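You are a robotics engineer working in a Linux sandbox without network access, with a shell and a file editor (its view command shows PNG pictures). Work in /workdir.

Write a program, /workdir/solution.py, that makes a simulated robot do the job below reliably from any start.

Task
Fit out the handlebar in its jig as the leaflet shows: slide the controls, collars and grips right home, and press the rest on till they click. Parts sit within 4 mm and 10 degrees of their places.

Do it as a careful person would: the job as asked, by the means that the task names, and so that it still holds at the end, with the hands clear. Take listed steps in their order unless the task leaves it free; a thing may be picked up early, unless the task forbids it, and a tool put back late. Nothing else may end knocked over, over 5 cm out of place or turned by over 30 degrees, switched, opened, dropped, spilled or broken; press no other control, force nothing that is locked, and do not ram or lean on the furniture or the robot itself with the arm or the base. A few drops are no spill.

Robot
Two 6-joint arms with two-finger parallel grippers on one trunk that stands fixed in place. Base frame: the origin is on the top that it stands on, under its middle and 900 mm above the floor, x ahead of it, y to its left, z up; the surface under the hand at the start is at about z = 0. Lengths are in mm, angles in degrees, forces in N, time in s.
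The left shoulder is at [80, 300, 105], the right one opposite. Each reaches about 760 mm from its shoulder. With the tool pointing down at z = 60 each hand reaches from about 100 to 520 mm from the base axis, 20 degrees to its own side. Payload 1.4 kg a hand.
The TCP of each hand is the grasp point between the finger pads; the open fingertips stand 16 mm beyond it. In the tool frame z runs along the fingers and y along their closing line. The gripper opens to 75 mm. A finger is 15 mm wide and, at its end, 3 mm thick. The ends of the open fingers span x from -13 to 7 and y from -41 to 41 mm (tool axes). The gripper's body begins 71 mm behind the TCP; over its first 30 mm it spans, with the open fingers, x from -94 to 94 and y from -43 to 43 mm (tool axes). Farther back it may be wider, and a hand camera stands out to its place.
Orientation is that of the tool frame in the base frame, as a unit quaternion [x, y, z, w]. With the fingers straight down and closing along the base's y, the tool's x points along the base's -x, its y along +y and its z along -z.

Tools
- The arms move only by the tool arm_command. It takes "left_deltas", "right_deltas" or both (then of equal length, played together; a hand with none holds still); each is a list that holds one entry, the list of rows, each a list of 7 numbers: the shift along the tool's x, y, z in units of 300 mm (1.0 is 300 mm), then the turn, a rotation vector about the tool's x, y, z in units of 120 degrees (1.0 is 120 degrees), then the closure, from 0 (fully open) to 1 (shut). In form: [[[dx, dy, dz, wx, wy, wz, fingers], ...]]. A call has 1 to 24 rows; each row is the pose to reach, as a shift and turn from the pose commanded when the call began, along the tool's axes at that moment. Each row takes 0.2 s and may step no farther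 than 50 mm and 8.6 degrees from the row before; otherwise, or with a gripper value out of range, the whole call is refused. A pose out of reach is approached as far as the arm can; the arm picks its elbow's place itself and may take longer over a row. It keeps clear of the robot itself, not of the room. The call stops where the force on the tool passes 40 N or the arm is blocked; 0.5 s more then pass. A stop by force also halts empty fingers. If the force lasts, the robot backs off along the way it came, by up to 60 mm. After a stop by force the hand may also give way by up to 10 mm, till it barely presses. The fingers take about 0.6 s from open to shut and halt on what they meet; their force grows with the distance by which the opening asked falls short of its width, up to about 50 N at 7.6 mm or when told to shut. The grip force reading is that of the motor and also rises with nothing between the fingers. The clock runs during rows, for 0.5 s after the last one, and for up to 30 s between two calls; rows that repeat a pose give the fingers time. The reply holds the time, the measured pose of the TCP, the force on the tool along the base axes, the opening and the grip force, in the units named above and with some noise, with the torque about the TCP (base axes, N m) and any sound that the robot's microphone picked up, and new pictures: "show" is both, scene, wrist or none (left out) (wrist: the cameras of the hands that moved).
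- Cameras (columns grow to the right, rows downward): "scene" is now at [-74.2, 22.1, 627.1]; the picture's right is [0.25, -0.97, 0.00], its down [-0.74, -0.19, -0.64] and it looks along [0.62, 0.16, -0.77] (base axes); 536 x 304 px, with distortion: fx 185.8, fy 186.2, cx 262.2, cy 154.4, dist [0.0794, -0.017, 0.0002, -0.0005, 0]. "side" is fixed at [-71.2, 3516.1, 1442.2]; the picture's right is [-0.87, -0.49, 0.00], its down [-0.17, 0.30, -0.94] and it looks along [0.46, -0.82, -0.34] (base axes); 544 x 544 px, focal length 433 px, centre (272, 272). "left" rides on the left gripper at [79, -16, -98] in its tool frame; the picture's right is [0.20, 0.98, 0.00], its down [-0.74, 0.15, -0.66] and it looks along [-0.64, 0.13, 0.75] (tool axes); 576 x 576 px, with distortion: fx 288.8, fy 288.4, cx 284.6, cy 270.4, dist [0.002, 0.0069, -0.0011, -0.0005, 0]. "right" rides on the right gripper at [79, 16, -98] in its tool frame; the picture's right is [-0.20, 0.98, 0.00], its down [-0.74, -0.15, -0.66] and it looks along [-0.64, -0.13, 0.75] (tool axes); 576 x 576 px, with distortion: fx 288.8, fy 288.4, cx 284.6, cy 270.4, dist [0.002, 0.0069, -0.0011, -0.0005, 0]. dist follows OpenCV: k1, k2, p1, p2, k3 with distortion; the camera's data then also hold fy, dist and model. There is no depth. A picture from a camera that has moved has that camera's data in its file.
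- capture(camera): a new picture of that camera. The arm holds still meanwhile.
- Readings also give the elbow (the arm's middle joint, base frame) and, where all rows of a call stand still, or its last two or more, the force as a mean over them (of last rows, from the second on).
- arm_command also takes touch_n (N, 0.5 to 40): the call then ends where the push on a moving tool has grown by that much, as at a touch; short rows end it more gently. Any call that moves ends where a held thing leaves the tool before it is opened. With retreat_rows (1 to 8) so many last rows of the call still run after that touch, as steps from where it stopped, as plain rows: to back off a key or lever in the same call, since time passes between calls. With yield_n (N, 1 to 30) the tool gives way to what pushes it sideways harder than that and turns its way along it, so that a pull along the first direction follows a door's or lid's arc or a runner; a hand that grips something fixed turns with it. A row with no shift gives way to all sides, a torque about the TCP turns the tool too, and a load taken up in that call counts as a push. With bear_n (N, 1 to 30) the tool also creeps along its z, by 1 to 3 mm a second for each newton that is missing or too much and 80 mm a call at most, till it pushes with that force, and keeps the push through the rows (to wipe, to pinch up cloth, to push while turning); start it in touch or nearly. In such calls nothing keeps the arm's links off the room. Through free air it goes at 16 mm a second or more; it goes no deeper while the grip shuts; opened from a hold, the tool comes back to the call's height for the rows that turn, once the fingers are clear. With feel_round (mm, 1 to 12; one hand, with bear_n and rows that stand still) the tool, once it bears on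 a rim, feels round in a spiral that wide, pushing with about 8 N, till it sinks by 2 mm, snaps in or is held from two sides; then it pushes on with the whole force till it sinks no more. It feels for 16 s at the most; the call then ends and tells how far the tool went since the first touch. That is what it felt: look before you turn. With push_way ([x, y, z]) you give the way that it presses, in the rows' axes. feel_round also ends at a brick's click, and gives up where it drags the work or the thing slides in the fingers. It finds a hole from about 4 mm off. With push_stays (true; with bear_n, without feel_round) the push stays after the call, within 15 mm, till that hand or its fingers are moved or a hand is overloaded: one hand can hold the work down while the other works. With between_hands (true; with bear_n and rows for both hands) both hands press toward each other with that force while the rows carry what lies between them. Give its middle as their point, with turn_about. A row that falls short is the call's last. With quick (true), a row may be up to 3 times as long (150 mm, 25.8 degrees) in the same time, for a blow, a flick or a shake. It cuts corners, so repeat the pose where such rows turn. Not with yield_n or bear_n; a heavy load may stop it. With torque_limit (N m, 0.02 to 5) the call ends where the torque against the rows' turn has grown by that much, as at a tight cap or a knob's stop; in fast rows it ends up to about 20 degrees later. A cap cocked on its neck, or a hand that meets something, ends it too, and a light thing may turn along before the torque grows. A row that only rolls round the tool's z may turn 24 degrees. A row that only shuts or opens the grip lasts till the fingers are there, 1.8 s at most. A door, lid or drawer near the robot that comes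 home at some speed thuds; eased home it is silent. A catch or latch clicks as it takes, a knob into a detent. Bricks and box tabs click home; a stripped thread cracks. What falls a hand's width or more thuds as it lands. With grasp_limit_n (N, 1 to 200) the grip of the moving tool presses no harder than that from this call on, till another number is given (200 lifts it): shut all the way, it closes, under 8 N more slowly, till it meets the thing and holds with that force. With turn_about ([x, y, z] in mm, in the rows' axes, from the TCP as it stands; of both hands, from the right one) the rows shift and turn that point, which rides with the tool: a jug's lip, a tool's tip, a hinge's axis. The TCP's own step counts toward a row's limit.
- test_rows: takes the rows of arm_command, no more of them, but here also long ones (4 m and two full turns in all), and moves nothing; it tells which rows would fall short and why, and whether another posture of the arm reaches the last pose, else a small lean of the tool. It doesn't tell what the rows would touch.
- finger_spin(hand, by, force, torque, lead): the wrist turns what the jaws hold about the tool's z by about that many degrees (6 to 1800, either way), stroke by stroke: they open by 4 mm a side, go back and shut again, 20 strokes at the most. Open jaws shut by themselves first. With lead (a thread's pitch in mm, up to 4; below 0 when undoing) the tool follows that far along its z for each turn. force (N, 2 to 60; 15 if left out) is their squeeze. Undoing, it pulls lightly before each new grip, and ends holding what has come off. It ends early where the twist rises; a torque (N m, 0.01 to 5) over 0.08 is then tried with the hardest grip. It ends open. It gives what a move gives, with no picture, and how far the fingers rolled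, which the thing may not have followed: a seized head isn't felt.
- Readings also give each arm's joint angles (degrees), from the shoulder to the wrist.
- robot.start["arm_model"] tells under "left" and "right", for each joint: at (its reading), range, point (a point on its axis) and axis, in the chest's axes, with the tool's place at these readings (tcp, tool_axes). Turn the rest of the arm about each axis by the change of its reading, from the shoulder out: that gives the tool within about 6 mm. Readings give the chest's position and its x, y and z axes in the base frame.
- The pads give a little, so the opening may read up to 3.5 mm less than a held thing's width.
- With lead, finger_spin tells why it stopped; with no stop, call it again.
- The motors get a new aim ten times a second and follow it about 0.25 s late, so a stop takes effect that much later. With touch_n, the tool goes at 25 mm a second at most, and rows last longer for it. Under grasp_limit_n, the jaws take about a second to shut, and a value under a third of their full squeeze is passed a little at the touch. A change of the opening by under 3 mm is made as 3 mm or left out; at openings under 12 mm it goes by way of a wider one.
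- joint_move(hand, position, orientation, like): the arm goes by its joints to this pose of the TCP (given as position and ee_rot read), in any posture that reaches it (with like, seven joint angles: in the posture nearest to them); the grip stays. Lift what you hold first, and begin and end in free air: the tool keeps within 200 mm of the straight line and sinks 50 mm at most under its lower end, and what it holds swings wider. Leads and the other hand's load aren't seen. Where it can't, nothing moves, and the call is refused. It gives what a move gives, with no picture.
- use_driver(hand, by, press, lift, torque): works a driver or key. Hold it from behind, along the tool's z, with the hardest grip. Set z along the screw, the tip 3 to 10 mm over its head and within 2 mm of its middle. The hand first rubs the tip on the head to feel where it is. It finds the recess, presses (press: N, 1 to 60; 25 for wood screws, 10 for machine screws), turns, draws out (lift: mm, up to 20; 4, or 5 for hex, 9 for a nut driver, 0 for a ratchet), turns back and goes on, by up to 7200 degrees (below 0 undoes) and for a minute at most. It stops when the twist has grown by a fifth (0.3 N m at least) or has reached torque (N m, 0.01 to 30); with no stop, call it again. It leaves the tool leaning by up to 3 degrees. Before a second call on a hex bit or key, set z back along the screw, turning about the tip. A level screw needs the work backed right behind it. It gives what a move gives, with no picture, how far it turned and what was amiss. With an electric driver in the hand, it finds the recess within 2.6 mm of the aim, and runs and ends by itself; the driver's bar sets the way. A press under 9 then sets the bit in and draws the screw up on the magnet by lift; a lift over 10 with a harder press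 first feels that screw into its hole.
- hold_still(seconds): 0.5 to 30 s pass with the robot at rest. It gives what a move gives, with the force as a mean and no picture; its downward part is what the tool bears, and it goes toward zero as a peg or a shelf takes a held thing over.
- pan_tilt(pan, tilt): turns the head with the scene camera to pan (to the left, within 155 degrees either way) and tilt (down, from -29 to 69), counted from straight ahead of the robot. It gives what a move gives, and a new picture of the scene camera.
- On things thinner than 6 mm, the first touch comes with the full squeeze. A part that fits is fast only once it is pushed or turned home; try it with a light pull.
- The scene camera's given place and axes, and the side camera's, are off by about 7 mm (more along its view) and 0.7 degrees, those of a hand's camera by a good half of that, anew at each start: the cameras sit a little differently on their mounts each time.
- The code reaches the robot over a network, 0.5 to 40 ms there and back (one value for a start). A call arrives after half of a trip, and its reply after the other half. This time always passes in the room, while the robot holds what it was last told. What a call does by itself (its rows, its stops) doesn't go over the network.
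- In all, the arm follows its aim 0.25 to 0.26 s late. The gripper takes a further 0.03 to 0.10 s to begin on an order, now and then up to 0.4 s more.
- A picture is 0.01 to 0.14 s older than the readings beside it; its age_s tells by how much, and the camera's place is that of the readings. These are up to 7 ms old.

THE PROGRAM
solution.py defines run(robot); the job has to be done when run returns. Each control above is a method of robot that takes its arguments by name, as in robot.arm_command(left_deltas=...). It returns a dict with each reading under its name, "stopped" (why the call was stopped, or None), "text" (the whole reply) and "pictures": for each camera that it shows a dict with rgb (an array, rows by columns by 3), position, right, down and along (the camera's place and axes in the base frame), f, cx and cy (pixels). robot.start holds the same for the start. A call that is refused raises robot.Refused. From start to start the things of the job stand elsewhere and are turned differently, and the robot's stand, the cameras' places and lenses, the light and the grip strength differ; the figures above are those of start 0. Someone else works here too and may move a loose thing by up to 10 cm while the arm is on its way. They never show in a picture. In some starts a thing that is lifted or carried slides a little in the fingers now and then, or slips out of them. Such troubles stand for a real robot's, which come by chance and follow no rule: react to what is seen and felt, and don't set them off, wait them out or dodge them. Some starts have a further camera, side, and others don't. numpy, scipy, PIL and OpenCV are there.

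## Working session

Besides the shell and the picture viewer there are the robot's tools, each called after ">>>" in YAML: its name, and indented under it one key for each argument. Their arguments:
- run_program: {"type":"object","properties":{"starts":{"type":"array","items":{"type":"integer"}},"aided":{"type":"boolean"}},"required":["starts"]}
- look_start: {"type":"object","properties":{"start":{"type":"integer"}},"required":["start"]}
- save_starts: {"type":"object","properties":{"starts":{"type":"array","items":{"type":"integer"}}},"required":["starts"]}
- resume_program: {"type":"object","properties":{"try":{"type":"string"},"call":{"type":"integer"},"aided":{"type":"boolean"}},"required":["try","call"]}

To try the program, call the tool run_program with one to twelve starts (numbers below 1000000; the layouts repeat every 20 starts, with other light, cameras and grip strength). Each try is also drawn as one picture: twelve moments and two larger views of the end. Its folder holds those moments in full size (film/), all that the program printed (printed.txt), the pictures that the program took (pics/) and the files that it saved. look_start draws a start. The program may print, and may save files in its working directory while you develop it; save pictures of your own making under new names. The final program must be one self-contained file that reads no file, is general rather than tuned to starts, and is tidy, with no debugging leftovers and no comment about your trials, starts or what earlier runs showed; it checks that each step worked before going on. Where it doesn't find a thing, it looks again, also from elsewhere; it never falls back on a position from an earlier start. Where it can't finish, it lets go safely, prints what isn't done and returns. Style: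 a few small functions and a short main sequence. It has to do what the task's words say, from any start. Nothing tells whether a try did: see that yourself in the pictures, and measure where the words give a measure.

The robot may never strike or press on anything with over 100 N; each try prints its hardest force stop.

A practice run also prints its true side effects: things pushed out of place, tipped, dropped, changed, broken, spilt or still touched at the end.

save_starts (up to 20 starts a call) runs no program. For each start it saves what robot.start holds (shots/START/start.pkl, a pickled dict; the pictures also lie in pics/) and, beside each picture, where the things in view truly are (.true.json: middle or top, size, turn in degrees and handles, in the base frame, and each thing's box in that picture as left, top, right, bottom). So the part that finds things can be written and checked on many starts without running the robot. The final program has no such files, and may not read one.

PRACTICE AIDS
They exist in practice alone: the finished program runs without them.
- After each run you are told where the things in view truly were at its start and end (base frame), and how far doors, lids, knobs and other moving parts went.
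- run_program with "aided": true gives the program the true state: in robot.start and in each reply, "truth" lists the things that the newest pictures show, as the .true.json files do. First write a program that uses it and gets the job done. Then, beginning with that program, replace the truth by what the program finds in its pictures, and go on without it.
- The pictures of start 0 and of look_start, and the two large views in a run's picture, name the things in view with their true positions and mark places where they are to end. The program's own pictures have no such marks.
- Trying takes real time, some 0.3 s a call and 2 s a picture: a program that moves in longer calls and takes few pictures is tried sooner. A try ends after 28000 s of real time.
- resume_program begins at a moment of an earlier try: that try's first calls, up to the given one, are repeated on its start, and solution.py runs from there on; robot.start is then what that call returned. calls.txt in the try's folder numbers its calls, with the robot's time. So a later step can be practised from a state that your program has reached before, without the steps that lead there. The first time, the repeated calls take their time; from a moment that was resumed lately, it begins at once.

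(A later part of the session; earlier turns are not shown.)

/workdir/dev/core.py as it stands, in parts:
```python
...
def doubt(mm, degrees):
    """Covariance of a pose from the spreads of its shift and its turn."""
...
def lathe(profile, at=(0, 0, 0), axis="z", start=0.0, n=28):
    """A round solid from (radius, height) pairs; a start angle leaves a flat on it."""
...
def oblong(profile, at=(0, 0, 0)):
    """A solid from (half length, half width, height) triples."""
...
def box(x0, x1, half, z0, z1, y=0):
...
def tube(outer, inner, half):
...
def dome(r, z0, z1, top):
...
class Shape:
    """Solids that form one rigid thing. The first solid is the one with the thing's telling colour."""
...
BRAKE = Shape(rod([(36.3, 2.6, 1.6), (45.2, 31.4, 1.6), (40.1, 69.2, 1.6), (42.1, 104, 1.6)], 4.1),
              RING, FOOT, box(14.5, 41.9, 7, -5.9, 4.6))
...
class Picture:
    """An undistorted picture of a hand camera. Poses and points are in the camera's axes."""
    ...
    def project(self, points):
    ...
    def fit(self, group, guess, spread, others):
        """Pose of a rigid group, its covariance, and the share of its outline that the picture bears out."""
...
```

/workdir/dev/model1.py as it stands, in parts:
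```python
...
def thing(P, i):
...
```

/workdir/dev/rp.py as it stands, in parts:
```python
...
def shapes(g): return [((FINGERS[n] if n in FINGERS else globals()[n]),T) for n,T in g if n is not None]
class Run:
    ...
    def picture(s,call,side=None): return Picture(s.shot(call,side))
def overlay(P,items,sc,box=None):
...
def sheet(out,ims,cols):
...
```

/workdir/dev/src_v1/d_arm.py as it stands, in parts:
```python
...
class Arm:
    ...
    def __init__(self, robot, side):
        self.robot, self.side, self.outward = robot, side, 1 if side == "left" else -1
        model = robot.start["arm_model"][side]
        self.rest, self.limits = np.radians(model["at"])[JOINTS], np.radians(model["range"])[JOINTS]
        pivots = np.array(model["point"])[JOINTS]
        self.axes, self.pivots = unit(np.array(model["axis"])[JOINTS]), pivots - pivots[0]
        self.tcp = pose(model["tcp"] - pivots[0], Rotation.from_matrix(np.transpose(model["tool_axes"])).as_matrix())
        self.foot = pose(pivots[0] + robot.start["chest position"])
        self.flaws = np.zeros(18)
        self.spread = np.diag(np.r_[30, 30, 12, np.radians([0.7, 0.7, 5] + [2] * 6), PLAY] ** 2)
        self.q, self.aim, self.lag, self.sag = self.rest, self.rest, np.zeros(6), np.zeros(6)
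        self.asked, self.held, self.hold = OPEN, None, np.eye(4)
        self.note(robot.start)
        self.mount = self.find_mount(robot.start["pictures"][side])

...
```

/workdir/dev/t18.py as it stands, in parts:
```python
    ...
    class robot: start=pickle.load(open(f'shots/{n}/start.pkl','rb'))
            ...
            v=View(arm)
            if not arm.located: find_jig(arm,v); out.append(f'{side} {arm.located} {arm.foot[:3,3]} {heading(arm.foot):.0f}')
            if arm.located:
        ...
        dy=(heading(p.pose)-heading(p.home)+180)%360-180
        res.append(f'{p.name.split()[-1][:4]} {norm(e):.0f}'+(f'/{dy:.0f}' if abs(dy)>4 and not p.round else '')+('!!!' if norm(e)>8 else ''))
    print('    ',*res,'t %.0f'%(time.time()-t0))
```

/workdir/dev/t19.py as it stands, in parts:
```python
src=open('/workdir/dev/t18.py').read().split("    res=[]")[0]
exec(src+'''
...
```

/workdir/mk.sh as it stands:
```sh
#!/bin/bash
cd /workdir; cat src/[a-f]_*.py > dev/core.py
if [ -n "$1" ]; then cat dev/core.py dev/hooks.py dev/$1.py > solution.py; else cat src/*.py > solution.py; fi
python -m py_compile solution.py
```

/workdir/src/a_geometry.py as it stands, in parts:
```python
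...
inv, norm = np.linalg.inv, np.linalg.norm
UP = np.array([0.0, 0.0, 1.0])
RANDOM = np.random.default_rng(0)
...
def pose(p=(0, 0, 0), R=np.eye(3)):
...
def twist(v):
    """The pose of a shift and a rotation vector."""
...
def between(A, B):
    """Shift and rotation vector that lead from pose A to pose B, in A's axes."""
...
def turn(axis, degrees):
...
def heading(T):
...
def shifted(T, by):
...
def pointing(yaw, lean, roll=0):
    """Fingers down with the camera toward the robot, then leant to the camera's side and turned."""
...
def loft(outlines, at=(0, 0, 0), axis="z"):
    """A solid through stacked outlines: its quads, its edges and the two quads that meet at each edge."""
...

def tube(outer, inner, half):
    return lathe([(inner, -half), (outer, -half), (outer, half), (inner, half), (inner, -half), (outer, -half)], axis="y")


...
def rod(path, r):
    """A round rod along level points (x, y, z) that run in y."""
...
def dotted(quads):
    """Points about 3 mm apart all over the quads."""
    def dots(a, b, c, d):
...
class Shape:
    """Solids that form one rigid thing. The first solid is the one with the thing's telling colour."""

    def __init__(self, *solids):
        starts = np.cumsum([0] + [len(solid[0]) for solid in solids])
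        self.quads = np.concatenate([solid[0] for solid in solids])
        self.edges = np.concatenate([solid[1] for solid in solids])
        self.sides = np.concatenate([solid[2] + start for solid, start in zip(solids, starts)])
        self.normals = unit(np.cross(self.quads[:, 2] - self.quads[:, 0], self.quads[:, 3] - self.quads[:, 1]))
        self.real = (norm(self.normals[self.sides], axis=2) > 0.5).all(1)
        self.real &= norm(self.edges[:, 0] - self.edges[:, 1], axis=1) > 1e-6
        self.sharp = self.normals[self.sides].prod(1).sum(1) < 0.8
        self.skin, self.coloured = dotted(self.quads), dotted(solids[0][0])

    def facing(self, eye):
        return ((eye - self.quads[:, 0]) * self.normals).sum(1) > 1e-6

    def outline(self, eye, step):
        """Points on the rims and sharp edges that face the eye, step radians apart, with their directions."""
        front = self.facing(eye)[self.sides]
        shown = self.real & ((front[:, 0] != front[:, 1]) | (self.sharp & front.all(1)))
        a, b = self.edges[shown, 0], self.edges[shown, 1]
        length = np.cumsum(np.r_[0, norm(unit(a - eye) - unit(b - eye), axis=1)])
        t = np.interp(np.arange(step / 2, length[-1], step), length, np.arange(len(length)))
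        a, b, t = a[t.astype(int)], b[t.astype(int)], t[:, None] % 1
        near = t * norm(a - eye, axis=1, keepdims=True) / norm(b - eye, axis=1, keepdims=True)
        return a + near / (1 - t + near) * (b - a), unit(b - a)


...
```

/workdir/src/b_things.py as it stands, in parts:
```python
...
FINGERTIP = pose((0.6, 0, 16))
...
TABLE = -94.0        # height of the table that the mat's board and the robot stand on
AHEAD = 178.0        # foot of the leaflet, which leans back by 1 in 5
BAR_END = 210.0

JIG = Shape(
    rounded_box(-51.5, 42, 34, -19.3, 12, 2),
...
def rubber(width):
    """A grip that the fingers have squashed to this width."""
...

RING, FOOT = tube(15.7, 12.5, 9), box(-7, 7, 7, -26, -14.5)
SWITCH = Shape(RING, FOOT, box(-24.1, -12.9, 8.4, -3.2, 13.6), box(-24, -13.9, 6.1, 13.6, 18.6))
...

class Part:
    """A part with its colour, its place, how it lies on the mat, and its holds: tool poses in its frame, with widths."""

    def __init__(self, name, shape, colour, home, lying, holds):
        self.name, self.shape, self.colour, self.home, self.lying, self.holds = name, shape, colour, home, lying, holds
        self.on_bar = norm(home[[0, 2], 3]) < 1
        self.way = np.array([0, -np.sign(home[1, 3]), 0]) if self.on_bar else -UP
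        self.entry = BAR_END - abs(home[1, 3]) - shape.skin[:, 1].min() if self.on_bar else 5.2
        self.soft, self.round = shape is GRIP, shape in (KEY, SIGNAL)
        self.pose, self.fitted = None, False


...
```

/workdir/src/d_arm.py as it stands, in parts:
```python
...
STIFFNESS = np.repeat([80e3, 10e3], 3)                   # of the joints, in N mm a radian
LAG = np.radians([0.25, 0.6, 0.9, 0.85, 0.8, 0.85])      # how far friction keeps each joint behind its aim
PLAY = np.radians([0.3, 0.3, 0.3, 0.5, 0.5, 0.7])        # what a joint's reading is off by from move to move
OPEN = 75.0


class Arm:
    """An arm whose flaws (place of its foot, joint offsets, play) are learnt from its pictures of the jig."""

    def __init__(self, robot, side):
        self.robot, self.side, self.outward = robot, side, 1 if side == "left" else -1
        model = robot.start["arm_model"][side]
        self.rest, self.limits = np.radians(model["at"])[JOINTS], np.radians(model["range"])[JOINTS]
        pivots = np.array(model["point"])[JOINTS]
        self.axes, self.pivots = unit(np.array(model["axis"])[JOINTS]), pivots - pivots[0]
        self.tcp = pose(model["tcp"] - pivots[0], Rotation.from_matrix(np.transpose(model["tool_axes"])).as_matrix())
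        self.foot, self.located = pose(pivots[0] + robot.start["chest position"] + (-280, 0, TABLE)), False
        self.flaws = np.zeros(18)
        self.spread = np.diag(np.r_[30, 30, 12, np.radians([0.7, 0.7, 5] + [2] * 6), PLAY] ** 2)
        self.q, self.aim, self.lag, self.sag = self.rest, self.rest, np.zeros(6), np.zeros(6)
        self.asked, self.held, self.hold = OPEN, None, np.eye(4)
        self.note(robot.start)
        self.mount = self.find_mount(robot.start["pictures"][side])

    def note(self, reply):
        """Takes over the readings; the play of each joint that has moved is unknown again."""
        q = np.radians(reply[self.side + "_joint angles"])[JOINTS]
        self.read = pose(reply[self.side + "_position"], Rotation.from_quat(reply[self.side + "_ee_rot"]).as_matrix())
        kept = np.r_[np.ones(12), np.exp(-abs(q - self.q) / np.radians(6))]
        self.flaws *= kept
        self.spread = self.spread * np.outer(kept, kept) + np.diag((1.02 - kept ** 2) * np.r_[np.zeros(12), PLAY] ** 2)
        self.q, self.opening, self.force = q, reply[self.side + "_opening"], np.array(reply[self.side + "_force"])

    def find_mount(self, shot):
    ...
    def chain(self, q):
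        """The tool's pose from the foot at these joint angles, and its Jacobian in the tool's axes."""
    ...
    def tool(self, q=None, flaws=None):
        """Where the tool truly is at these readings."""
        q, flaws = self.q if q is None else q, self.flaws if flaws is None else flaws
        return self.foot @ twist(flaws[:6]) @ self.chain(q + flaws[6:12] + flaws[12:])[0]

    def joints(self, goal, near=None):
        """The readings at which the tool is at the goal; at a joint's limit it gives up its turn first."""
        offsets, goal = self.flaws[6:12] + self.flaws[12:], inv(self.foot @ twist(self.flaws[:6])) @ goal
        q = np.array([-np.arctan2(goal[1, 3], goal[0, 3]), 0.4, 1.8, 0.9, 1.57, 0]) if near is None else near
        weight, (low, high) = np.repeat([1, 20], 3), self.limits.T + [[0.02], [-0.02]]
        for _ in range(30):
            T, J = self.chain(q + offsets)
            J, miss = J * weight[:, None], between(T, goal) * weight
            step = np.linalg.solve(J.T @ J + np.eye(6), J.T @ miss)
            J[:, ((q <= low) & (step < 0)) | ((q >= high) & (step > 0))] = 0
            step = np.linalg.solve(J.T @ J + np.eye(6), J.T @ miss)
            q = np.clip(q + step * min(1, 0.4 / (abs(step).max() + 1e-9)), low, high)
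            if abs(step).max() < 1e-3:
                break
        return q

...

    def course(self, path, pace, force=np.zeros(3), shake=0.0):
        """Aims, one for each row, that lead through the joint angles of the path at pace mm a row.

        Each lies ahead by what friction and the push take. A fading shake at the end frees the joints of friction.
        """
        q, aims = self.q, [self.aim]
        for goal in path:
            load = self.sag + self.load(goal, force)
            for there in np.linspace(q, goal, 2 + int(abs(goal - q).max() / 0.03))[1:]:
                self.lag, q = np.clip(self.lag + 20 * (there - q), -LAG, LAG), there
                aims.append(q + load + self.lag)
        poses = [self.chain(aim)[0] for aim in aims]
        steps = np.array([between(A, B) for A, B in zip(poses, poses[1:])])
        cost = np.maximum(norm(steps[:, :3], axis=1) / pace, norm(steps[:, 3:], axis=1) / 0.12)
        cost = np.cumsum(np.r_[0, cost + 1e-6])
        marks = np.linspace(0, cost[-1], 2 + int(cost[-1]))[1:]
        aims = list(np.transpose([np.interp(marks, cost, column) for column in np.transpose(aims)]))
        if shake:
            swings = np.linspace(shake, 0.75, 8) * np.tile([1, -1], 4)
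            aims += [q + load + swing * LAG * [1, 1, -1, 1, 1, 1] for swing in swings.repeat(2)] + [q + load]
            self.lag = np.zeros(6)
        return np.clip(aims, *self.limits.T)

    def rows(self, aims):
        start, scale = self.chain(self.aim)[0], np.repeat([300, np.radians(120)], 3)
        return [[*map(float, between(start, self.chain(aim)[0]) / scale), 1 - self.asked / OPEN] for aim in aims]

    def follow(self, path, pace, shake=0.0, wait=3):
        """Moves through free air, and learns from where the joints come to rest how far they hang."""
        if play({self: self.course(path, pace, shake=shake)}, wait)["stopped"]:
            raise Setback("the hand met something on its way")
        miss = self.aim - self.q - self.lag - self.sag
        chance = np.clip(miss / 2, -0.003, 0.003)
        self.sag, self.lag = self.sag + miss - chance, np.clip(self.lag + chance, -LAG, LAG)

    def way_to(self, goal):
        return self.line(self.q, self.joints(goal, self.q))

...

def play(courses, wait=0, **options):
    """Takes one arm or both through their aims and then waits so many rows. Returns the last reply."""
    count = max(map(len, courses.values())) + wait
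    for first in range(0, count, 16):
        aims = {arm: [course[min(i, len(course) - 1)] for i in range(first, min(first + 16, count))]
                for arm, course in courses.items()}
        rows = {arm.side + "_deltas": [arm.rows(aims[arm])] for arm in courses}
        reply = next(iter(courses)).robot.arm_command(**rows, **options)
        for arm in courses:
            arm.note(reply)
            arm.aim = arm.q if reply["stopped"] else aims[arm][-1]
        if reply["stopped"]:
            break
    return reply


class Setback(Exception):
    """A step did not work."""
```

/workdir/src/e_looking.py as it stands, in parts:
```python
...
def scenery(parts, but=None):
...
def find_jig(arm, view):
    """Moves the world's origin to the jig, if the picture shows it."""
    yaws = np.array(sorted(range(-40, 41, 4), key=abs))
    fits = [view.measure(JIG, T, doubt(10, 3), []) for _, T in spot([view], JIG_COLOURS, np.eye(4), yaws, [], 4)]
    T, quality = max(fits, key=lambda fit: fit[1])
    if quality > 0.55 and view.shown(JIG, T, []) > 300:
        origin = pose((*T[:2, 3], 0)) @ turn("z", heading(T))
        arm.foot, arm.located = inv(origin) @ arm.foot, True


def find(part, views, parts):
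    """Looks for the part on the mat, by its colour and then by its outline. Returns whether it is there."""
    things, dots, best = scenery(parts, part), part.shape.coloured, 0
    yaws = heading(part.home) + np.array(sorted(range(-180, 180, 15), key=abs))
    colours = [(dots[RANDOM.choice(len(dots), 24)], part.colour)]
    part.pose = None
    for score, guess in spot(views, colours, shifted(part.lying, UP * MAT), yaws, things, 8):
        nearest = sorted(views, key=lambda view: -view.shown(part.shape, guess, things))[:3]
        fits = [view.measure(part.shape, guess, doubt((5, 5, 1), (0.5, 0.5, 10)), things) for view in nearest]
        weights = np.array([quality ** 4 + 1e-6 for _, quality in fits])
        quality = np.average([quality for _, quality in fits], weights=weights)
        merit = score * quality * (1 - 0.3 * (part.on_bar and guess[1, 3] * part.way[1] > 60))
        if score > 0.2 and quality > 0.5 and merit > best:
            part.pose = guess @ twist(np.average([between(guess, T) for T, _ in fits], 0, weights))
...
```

```bash
cd /workdir && export OMP_NUM_THREADS=1 OPENBLAS_NUM_THREADS=1; cat > dev/t21.py <<'E'
# refine the parts' dimensions on close-ups: t21.py NAME...
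import sys; names=sys.argv[1:]; sys.argv=['x']; exec(open('/workdir/dev/rp.py').read().split("if __name__")[0]); np.set_printoptions(precision=2)
def ring(p): return tube(p[0],p[1],p[2]), box(-p[3],p[3],p[3],p[4],-14.5)
R0=[15.7,12.5,9,7.5,-25.5]
SPEC=dict(
 SWITCH=(lambda p:Shape(*ring(p),box(*p[5:10]),box(*p[10:13],p[9],p[13])),R0+[-24.1,-12.9,8.4,-3.2,13.6,-24,-13.9,6.1,18.6]),
 THROTTLE=(lambda p:Shape(*ring(p),box(p[5],-14.5,*p[6:9])),R0+[-35.7,7.9,-8.8,-3.8]),
 BELL=(lambda p:Shape(lathe(dome(*p[5:9])),*ring(p),box(p[9],-10,*p[10:13])),R0+[18.6,18.4,23.9,34.5,-26.8,3.9,11.8,14.6]),
 COLLAR=(lambda p:Shape(tube(*p)),[15.7,12.3,5]),
 CAP=(lambda p:Shape(lathe([(0,0),(p[0],0),(p[0],-7),(p[1],-7),(p[1],p[2]),(p[3],p[4]),(0,p[4])],axis="y")),[12.5,15.7,5.1,13.8,7]),
 DISPLAY=(lambda p:Shape(box(p[0],p[1],p[2],13,p[5]+.1),box(-p[3],p[3],p[4],0,p[5]),box(-p[6],p[6],p[7],13,p[5]+.05)),[-19.7,-13.5,15.3,24.8,19.9,13.7,21.7,16.8]),
 COVER=(lambda p:Shape(oblong([(p[0],p[1],p[7]),(p[0],p[1],0),(p[2],p[3],0),(p[2],p[3],p[6]),(p[4],p[5],p[6]),(p[4],p[5],p[7]),(p[0],p[1],p[7]),(p[0],p[1],0)])),[29,24,31.9,26.9,23,18.1,16.5,14.5]),
 LAMP=(lambda p:Shape(lathe([(0,p[0]),(p[1],p[0]),(p[2],p[3]),(p[2],p[4]),(p[5],p[6]),(0,p[6])],axis="x"),box(-p[7],p[7],p[7],-23,-14)),[-16,11.8,15.8,-12,14.9,11.8,16,7]),
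 SIGNAL=(lambda p:Shape(lathe(dome(*p[:4])),lathe([(0,0),(p[4],0),(p[4],p[1])])),[9.7,5.5,16.9,23.1,7]),
)
search=Picture.search
for name in names:
    make,p=SPEC[name]; p=np.array(p,float); D=[]
    for run in ('010_start1','010_start2','010_start3','010_start0'):
        R=Run(run); F=[f for f in R.fits if f['group'][0][0]==name and f['out'][2]>0.45]
        F=F[:8]+F[8::max(1,len(F)//4)]+F[-1:]
        D+=[[R.picture(f['call']),f['out'][0],shapes(f['others'])] for f in F[::1 if name in('THROTTLE','BELL','COLLAR','CAP') else 2]]
    def score(p,upd=False):
        S=make(p); qs=[]
        for d in D:
            T,_,q=d[0].fit([(S,np.eye(4))],d[1],doubt(2,2) if upd else doubt(.6,.6),d[2]); qs.append(q)
            if upd: d[1]=T
        return np.array(qs)
    Picture.search=search; q0=score(p,True); Picture.search=lambda s,points,normals,T,spread:T
    best=score(p).mean(); p0=p.copy()
    for step in (0.8,0.4,0.25):
        for i in range(len(p)):
            for sg in (1,-1):
                moved=False
                for _ in range(4):
                    t=p.copy(); t[i]+=sg*step; v=score(t).mean()
                    if v>best+0.004: best,p,moved=v,t,True
                    else: break
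                if moved: break
        score(p,True); best=score(p).mean()
    print(name,len(D),'%.2f -> %.2f min %.2f'%(q0.mean(),best,score(p).min()),'\n  ',p0,'\n  ',p,flush=True)
E
(timeout 560 python dev/t21.py SWITCH THROTTLE COLLAR CAP SIGNAL > /tmp/o1 2>&1 &  timeout 560 python dev/t21.py DISPLAY BELL LAMP COVER > /tmp/o2 2>&1; wait); cat /tmp/o1 /tmp/o2
```

```text
SWITCH 7 0.63 -> 0.65 min 0.58 
   [ 15.7  12.5   9.    7.5 -25.5 -24.1 -12.9   8.4  -3.2  13.6 -24.  -13.9   6.1  18.6] 
   [ 15.7   12.5    8.6    7.5  -25.75 -24.1  -12.9    8.4   -2.95  13.6  -24.   -13.9    5.3   18.35]
THROTTLE 12 0.60 -> 0.76 min 0.68 
   [ 15.7  12.5   9.    7.5 -25.5 -35.7   7.9  -8.8  -3.8] 
   [ 15.7   11.3    7.8    7.5  -25.5  -35.05   9.9   -8.25  -3.8 ]
COLLAR 13 0.75 -> 0.81 min 0.64 
   [15.7 12.3  5. ] 
   [15.7  11.65  4.6 ]
CAP 13 0.75 -> 0.80 min 0.61 
   [12.5 15.7  5.1 13.8  7. ] 
   [12.9 15.7  5.9 13.8  7. ]
SIGNAL 14 0.78 -> 0.88 min 0.70 
   [ 9.7  5.5 16.9 23.1  7. ] 
   [ 9.7   5.9  16.65 23.1   5.8 ]
DISPLAY 8 0.63 -> 0.68 min 0.53 
   [-19.7 -13.5  15.3  24.8  19.9  13.7  21.7  16.8] 
   [-19.95 -13.75  15.3   24.55  19.9   13.7   21.7   15.2 ]
BELL 12 0.75 -> 0.80 min 0.75 
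   [ 15.7  12.5   9.    7.5 -25.5  18.6  18.4  23.9  34.5 -26.8   3.9  11.8  14.6] 
   [ 15.7   12.5    8.6    7.9  -25.5   18.6   19.45  23.9   34.9  -26.8    3.9   11.8   14.6 ]
LAMP 14 0.82 -> 0.85 min 0.78 
   [-16.   11.8  15.8 -12.   14.9  11.8  16.    7. ] 
   [-16.   11.   15.8 -12.   14.9  13.4  16.    6.6]
COVER 14 0.83 -> 0.92 min 0.88 
   [29.  24.  31.9 26.9 23.  18.1 16.5 14.5] 
   [29.  24.4 31.9 26.9 23.  18.1 16.5 16.1]
```

```bash
cd /workdir && export OMP_NUM_THREADS=1; python - <<'E'
import sys; sys.argv=['x']; exec(open('/workdir/dev/rp.py').read().split("if __name__")[0])
ims=[]
for run,name,k in (('010_start1','SWITCH',1),('010_start1','SWITCH',6),('010_start1','THROTTLE',1),('010_start1','THROTTLE',6),('010_start3','DISPLAY',1),('010_start3','DISPLAY',7),('010_start1','COLLAR',2),('010_start2','SIGNAL',6)):
    R=Run(run); f=[f for f in R.fits if f['group'][0][0]==name][k]; P=R.picture(f['call']); T=f['out'][0]
    u,v=P.project(T[:3,3]).astype(int); b=(max(u-80,0),max(v-80,0),max(u-80,0)+160,max(v-80,0)+160)
    P.rgb=(255*(P.rgb/255.)**.7).astype(np.uint8)
    im=overlay(P,[(shapes(f['group']),T,shapes(f['others']),(0,255,255))],3,b); cv2.putText(im,f"{name} {f['out'][2]:.2f}",(3,14),0,0.5,(0,255,255),1); ims.append(im)
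sheet('/tmp/a.png',ims,4)
E
```

```text
(no output)
```

View /tmp/a.png

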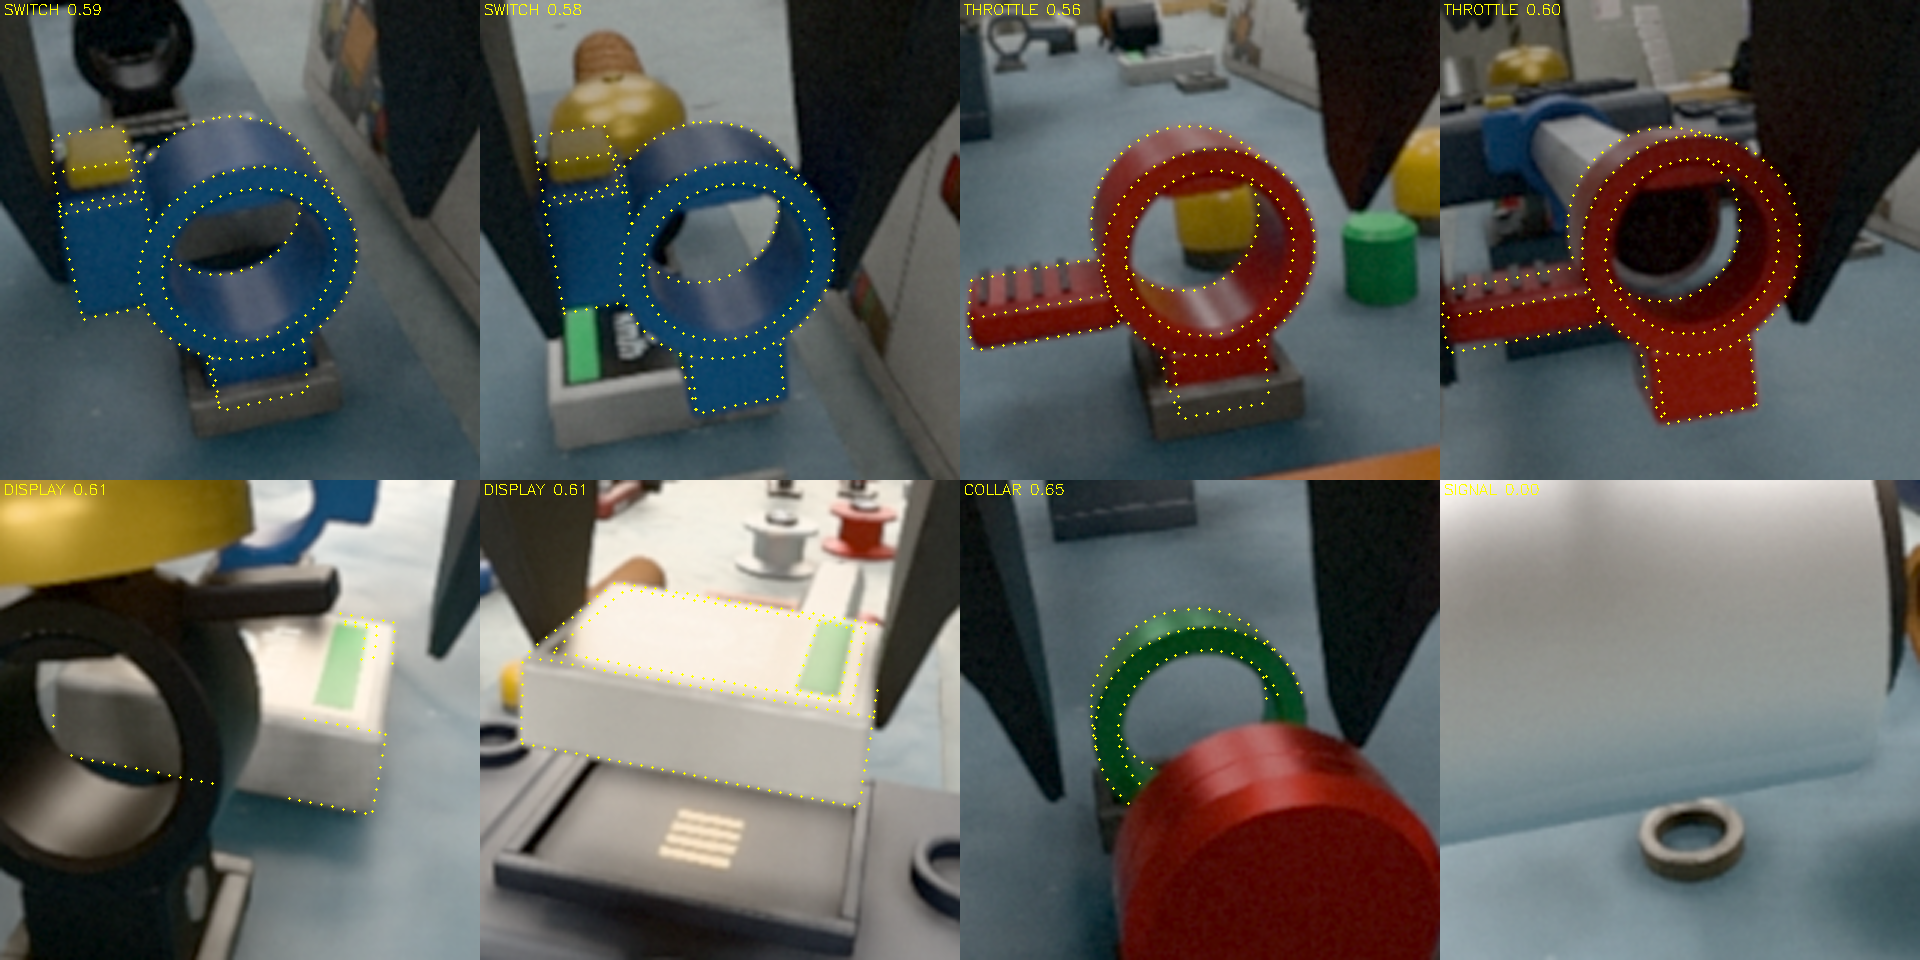

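```bash
cd /workdir && export OMP_NUM_THREADS=1 OPENBLAS_NUM_THREADS=1; python - <<'E'
s=open('src/a_geometry.py').read()
s=s.replace('''def tube(outer, inner, half):
    return lathe([(inner, -half), (outer, -half), (outer, half), (inner, half), (inner, -half), (outer, -half)], axis="y")
''','''def tube(outer, inner, half, flat=np.inf):
    """A tube along y, whose bore may have a flat at its top."""
    a = np.arange(28) * np.pi / 14
    skin, bore = (np.c_[np.minimum(r * np.cos(a), top), r * np.sin(a)] for r, top in ((outer, np.inf), (inner, flat)))
    stations = (bore, -half), (skin, -half), (skin, half), (bore, half), (bore, -half), (skin, -half)
    return loft([np.c_[outline, np.full(28, y)] for outline, y in stations], axis="y")
''')
open('src/a_geometry.py','w').write(s)
s=open('dev/t21.py').read()
s=s.replace("def ring(p): return tube(p[0],p[1],p[2]), box(-p[3],p[3],p[3],p[4],-14.5)","def ring(p): return tube(15.7,p[1],p[2],p[0]), box(-p[3],p[3],p[3],p[4],-14.5)").replace("R0=[15.7,12.5,9,7.5,-25.5]","R0=[9.7,12.0,9,7.5,-25.6]")
s=s.replace(" COLLAR=",""" BRAKE=(lambda p:Shape(rod([(37.3,4.6,p[5]),(45.2,31.4,p[5]),(40.1,71.2,p[5]),(42.1,104,p[5])],4.6),*ring(p),box(14.5,*p[6:10])),R0+[1.6,41.9,7.5,-5.4,4.6]),
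 COLLAR=""").replace("in('THROTTLE','BELL','COLLAR','CAP')","in('THROTTLE','BELL','COLLAR','CAP','SWITCH','BRAKE')")
open('dev/t21.py','w').write(s)
E
./mk.sh e4; (timeout 560 python dev/t21.py SWITCH THROTTLE > /tmp/o1 2>&1 &  timeout 560 python dev/t21.py BELL BRAKE > /tmp/o2 2>&1; wait); cat /tmp/o1 /tmp/o2
```

```text
SWITCH 14 0.65 -> 0.64 min 0.57 
   [  9.7  12.    9.    7.5 -25.6 -24.1 -12.9   8.4  -3.2  13.6 -24.  -13.9   6.1  18.6] 
   [  9.7  12.    9.    7.5 -25.6 -24.1 -12.9   8.4  -3.2  13.6 -24.  -13.9   6.1  18.6]
THROTTLE 12 0.61 -> 0.75 min 0.69 
   [  9.7  12.    9.    7.5 -25.6 -35.7   7.9  -8.8  -3.8] 
   [  8.9   11.2    7.95   7.75 -25.6  -35.3    9.1   -8.25  -3.8 ]
BELL 12 0.75 -> 0.80 min 0.73 
   [  9.7  12.    9.    7.5 -25.6  18.6  18.4  23.9  34.5 -26.8   3.9  11.8  14.6] 
   [ 10.5  12.4   8.6   7.9 -25.6  18.6  18.8  23.5  34.5 -26.8   3.9  11.8  14.6]
BRAKE 12 0.73 -> 0.76 min 0.73 
   [  9.7  12.    9.    7.5 -25.6   1.6  41.9   7.5  -5.4   4.6] 
   [  9.45  12.4    9.     8.3  -25.6    1.6   41.9    7.5   -4.85   4.6 ]
```

```bash
cd /workdir && python - <<'E'
s=open('src/a_geometry.py').read()
s=s.replace('''    """Solids that form one rigid thing. The first solid is the one with the thing's telling colour."""''','''    """Solids that form one rigid thing."""''')
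s=s.replace("self.skin, self.coloured = dotted(self.quads), dotted(solids[0][0])","self.skin, self.skins = dotted(self.quads), [dotted(solid[0]) for solid in solids]")
open('src/a_geometry.py','w').write(s)

s=open('src/b_things.py').read()
a=s.index('RING, FOOT ='); b=s.index('class Part')
s=s[:a]+'''RING, FOOT = tube(15.7, 12.1, 8.8, flat=9.7), box(-7.6, 7.6, 7.6, -25.6, -14.5)
SWITCH = Shape(RING, FOOT, box(-24.1, -12.9, 8.4, -3.1, 13.6), box(-24, -13.9, 5.7, 13.6, 18.5))
BELL = Shape(lathe(dome(18.6, 18.8, 23.7, 34.5)), RING, FOOT, box(-26.8, -10, 3.9, 11.8, 14.6))
THROTTLE = Shape(RING, FOOT, box(-35.3, -14.5, 8.6, -8.3, -3.8))
BRAKE = Shape(rod([(37.3, 4.6, 1.6), (45.2, 31.4, 1.6), (40.1, 71.2, 1.6), (42.1, 104, 1.6)], 4.6),
              RING, box(14.5, 41.9, 7.5, -5.1, 4.6), FOOT)
COLLAR = Shape(tube(15.7, 11.9, 4.8))
GRIP = rubber(32.4)
CAP = Shape(lathe([(0, 0), (12.7, 0), (12.7, -7), (15.7, -7), (15.7, 5.7), (13.8, 7), (0, 7)], axis="y"))
DISPLAY = Shape(box(-19.9, -13.7, 15.3, 13, 13.8), box(-24.7, 24.7, 19.9, 0, 13.7), box(-21.7, 21.7, 16.8, 13, 13.75))
COVER = Shape(oblong([(29, 24.2, 16.1), (29, 24.2, 0), (31.9, 26.9, 0), (31.9, 26.9, 16.5), (23, 18.1, 16.5),
                      (23, 18.1, 16.1), (29, 24.2, 16.1), (29, 24.2, 0)]))
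KEY = Shape(lathe([(0, 0), (6.9, 0), (6.9, 13.4), (5.5, 14.8), (0, 14.8)]))
LAMP = Shape(lathe([(0, -16), (11.2, -16), (15.8, -12), (15.8, 14.9), (13.2, 16), (0, 16)], axis="x"),
             box(-6.8, 6.8, 6.8, -23, -14))
SIGNAL = Shape(lathe(dome(9.7, 5.9, 16.7, 23.1)), lathe([(0, 0), (6.3, 0), (6.3, 5.9)]))


class Part:
    """A part with the colours of its first solids, its place, how it lies on the mat, and the holds that it allows."""

    def __init__(self, name, shape, colours, home, lying, holds):
        self.name, self.shape, self.colours, self.home, self.lying, self.holds = name, shape, colours, home, lying, holds
        self.on_bar = norm(home[[0, 2], 3]) < 1
        self.way = np.array([0, -np.sign(home[1, 3]), 0]) if self.on_bar else -UP
        self.entry = BAR_END - abs(home[1, 3]) - shape.skin[:, 1].min() if self.on_bar else RIM
        self.soft, self.clicks = shape is GRIP, shape is CAP or not self.on_bar
        self.pose, self.fitted = None, False

    def before_home(self, distance):
        return shifted(self.home, -self.way * distance)

    def shortfall(self):
        """How far it still has to go along its way."""
        return (self.home[:3, 3] - self.pose[:3, 3]) @ self.way

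    def engaged(self):
        """Whether it is on the bar or in its socket."""
        return self.shortfall() < self.entry - 2.6 and norm(np.cross(self.pose[:3, 3] - self.home[:3, 3], self.way)) < 5


def holds(tip, width, yaws, leans, roll=0):
    """Poses of the tool in a part's frame, with the widths held, best first."""
    return [(pose(tip) @ pointing(yaw, lean, roll) @ inv(FINGERTIP), width) for lean in leans for yaw in yaws]


def leaflet():
    """The parts in the leaflet's order."""
    def raised(height):
        return pose((0, 0, height))

    def pair(name, shape, colours, y, hold):
        return [Part(f"{side} {name}", shape, colours, turn("z", yaw) @ pose((0, y, 0)), raised(16), hold)
                for side, yaw in (("right", 180), ("left", 0))]
    leans, round_about, iron = (10, 20, 0, 30), range(0, 360, 30), (0.3, 0.34, 0.37)
    return [
        Part("light switch", SWITCH, [(0.17, 0.36, 0.58)], pose((0, -65, 0)), raised(26),
             holds((-4.2, 0, -6), 39.8, [90], [20, 25, 30], 2)),
        Part("bell", BELL, [(0.72, 0.61, 0.3)], pose((0, 65, 0)), raised(26), holds((0, 0, 19), 37.2, [-90], [15])),
        Part("throttle", THROTTLE, [(0.68, 0.14, 0.09)], pose((0, -83, 0)), raised(26),
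             holds((-10, 0, -12), 51.4, [90], [38])),
        Part("brake lever", BRAKE, [(0.9, 0.9, 0.95), iron, iron], pose((0, 83, 0)), raised(26) @ turn("y", 7),
             holds((13.1, -1, -4), 58.2, [-90], [38, 34])),
        *pair("collar", COLLAR, [(0.14, 0.48, 0.29)], 97, holds((0, 2, -3.5), 31.4, [-90], [30, 20, 10])),
        *pair("grip", GRIP, [(0.62, 0.39, 0.21)], 152, holds((0, 0, -7), 32.6, [-90], [20])),
        *pair("end cap", CAP, [(0.54, 0.13, 0.08)], BAR_END, holds((0, 1, -3.5), 31.4, [-90], [30, 20, 10])),
        Part("display", DISPLAY, [(0.48, 0.91, 0.63)], pose((6, 0, 12)), raised(0),
             holds((0, 0, 7.5), 49.6, [-90, 90], leans) + holds((0, 0, 7.5), 39.8, [0, 180], leans)),
        Part("cover", COVER, [(0.99, 0.62, 0.43)], pose((6, 0, 12)), raised(0),
             holds((0, 0, 7), 53.8, [0, 180], leans) + holds((0, 0, 7), 63.8, [-90, 90], leans)),
        Part("key", KEY, [(0.31, 0.62, 0.45)], pose((-40, 0, 12)), raised(0), holds((0, 0, 8.5), 13.8, round_about, leans)),
        Part("lamp", LAMP, [(0.16, 0.17, 0.18)], pose((67, 0, 18.5)), raised(23),
             holds((0, 0, -5), 32, [-90, 90], leans) + holds((0, 0, -6), 31.6, [0, 180], leans)),
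        *[Part(f"{side} signal", SIGNAL, [(0.92, 0.74, 0.37)], pose((66.8, y, -4.5)), raised(0),
               holds((0, 0, 9.5), 19.4, round_about, leans)) for side, y in (("right", -42), ("left", 42))]]
'''
s=s.replace("BAR_END = 210.0\n","BAR_END = 210.0\nRIM = 5.2            # height of the rims round the sockets\n")
open('src/b_things.py','w').write(s)

s=open('src/e_looking.py').read()
s=s.replace("things, dots, best = scenery(parts, part), part.shape.coloured, 0","things, best = scenery(parts, part), 0")
s=s.replace("colours = [(dots[RANDOM.choice(len(dots), 24)], part.colour)]","colours = [(skin[RANDOM.choice(len(skin), 24)], colour) for skin, colour in zip(part.shape.skins, part.colours)]")
s=s.replace("arm.foot, arm.located = inv(origin) @ arm.foot, True","arm.base, arm.located = inv(origin) @ arm.base, True")
open('src/e_looking.py','w').write(s)

s=open('src/d_arm.py').read()
s=s.replace('''LAG = np.radians([0.25, 0.6, 0.9, 0.85, 0.8, 0.85])      # how far friction keeps each joint behind its aim
''','')
s=s.replace('''OPEN = 75.0

''','''OPEN = 75.0


class Setback(Exception):
    """A step did not work."""


def friction(q):
    """How far friction keeps each joint behind its aim; the shoulder's grows with its load."""
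    return np.radians([0.3, 0.72 + 0.72 * np.sin(q[1]), 0.85, 0.7, 0.75, 0.65])

''')
s=s[:s.rindex('\n\nclass Setback')]
s=s.replace('''self.foot, self.located = pose(pivots[0] + robot.start["chest position"] + (-280, 0, TABLE)), False''','''self.foot = pose(pivots[0] + robot.start["chest position"])
        self.base, self.located = pose((-280, 0, TABLE)), False''')
s=s.replace("return self.foot @ twist(flaws[:6])","return self.base @ self.foot @ twist(flaws[:6])").replace("inv(self.foot @ twist(self.flaws[:6]))","inv(self.base @ self.foot @ twist(self.flaws[:6]))")
a=s.index('    def course('); b=s.index('    def rows(')
s=s[:a]+'''    def course(self, path, pace, force=np.zeros(3), shake=0.0):
        """Aims, one for each row, that lead through the joint angles of the path at pace mm a row.

        Each lies ahead by what friction and the push take. A fading shake at the end frees the joints of friction.
        """
        q, aims, paces, band = self.q, [self.aim], [], friction(path[-1])
        for goal, speed in zip(path, np.broadcast_to(pace, len(path))):
            load = self.sag + self.load(goal, force)
            for there in np.linspace(q, goal, 2 + int(abs(goal - q).max() / 0.03))[1:]:
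                self.lag, q = np.clip(self.lag + 20 * (there - q), -band, band), there
                aims.append(q + load + self.lag)
                paces.append(speed)
        poses = [self.chain(aim)[0] for aim in aims]
        steps = np.array([between(A, B) for A, B in zip(poses, poses[1:])])
        cost = np.maximum(norm(steps[:, :3], axis=1) / paces, norm(steps[:, 3:], axis=1) / 0.12)
        cost = np.cumsum(np.r_[0, cost + 1e-6])
        marks = np.linspace(0, cost[-1], 2 + int(cost[-1]))[1:]
        aims = list(np.transpose([np.interp(marks, cost, column) for column in np.transpose(aims)]))
        if shake:
            swings = np.linspace(shake, 0.85, 6) * np.tile([1, -1], 3)
            aims += [q + load + swing * band * [1, 1, -1, 1, 1, 1] for swing in swings.repeat(2)] + [q + load]
            self.lag = np.zeros(6)
        return np.clip(aims, *self.limits.T)

'''+s[b:]
a=s.index('    def follow('); b=s.index('    def way_to(')
s=s[:a]+'''    def follow(self, path, pace, shake=0.0):
        """Moves through free air, and learns from where the joints come to rest how far they hang."""
        play({self: self.course(path, pace, shake=shake)}, wait=3)
        miss, band = self.aim - self.q - self.lag - self.sag, friction(self.q)
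        if abs(miss).max() > np.radians(3):
            play({self: self.course([self.q], 10)})
            raise Setback("the hand met something on its way")
        chance = np.clip(miss / 2, -0.003, 0.003)
        self.sag, self.lag = np.clip(self.sag + miss - chance, -0.025, 0.025), np.clip(self.lag + chance, -band, band)

'''+s[b:]
s=s.replace('''        self.spread = self.spread * np.outer(kept, kept) + np.diag((1.02 - kept ** 2) * np.r_[np.zeros(12), PLAY] ** 2)
''','''        self.spread = self.spread * np.outer(kept, kept) + np.diag((1.02 - kept ** 2) * np.r_[np.zeros(12), PLAY] ** 2)
        self.spread[:6, :6] += doubt(0.1, 0.01)
''')
a=s.index('def play(')
s=s[:a]+'''def play(courses, wait=0, **options):
    """Takes one arm or both through their aims and then waits so many rows. Returns the last reply, with all sounds."""
    count, heard = max(map(len, courses.values())) + wait, ""
    for first in range(0, count, 24):
        aims = {arm: [course[min(i, len(course) - 1)] for i in range(first, min(first + 24, count))]
                for arm, course in courses.items()}
        rows = {arm.side + "_deltas": [arm.rows(aims[arm])] for arm in courses}
        reply = next(iter(courses)).robot.arm_command(**rows, **options)
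        heard += str(reply.get("heard"))
        for arm in courses:
            arm.note(reply)
            arm.aim, arm.lag = (arm.q, np.zeros(6)) if reply["stopped"] else (aims[arm][-1], arm.lag)
        if reply["stopped"]:
            raise Setback("the hand was stopped")
    return dict(reply, heard=heard)
'''
open('src/d_arm.py','w').write(s)
s=open('dev/t18.py').read()
s=s.replace("{arm.foot[:3,3]} {heading(arm.foot):.0f}","{arm.base[:2,3]} {heading(arm.base):.0f}").replace("and not p.round","and p.shape not in (KEY,SIGNAL)")
open('dev/t18.py','w').write(s)
E
./mk.sh e4; export OMP_NUM_THREADS=1 OPENBLAS_NUM_THREADS=1; python dev/t18.py "(6,8,4,10)" 4 6 7 8 9 10 > /tmp/o1 2>&1 & python dev/t18.py "(6,8,4,10)" 11 12 13 14 15 16 > /tmp/o2 2>&1; wait; cat /tmp/o1 /tmp/o2 | grep -v True
```

```text
     swit 2/-7 bell 0 thro 0 brake lever MISSING coll 1 coll 1 grip 3 grip 2 cap 0 cap 1 disp 1 cove 0 key 1 lamp 1 sign 1 sign 1 t 27
     swit 0 bell 1 thro 1 brake lever MISSING coll 1 coll 1 grip 2 grip 2 cap 1 cap 2 disp 2 cove 2 key 2 lamp 1 sign 2 sign 1 t 27
     swit 3/-19 bell 0 thro 1 brake lever MISSING coll 1/4 coll 1 grip 3 grip 1 cap 0/6 cap 2 disp 1 cove 1 key 1 lamp 3/179 sign 1 sign 1 t 26
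     swit 1 bell 1 thro 14!!! brake lever MISSING coll 1 coll 0 grip 4 grip 0/180 cap 2/5 cap 7/-9 disp 1 cove 4 key 6 lamp 0 sign 1 sign 3 t 25
     swit 1 bell 1 thro 1 brake lever MISSING coll 1 coll 1 grip 1 grip 0 cap 1 cap 2/179 disp 2 cove 1 key 1 lamp 1 sign 1 sign 0 t 26
     swit 1 bell 0 thro 1 brake lever MISSING coll 1 coll 0 grip 1 grip 1/180 cap 1 cap 1 disp 1 cove 0 key 1 lamp 2 sign 1 sign 0 t 26
     swit 3/-8 bell 1 thro 1 brake lever MISSING coll 0 coll 0 grip 2 grip 1 cap 0 cap 1 disp 2 cove 1 key 0 lamp MISSING sign 1 sign 1 t 26
     swit 3/-7 bell 0/4 thro 1 brake lever MISSING coll 0 coll 0 grip 2 grip 1 cap 1 cap 1 disp 1 cove 1 key 1 lamp 1 sign 1 sign 1 t 26
     swit 4/-6 bell 2 thro 2 brake lever MISSING coll 1 coll 1 grip 4 grip 1 cap 2 cap 1 disp 2 cove 2 key 1 lamp 2 sign 2 sign 2 t 26
     swit 2 bell 1/173 thro 1 brake lever MISSING coll 0 coll 1 grip 1 grip 1/-180 cap 1 cap 2 disp 1 cove 1 key 1 lamp 2 sign 1 sign 1 t 27
     swit 3/-7 bell 1 thro 2 brake lever MISSING coll 1 coll 0 grip 1 grip 1 cap 1 cap 1 disp 1 cove 0 key 1 lamp 2 sign 0 sign 0 t 26
     swit 1 bell 1 thro 1 brake lever MISSING coll 1 coll 0 grip 1 grip 1/180 cap 0 cap 1 disp 2 cove 0 key 0 lamp 2 sign 0 sign 1 t 26
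```

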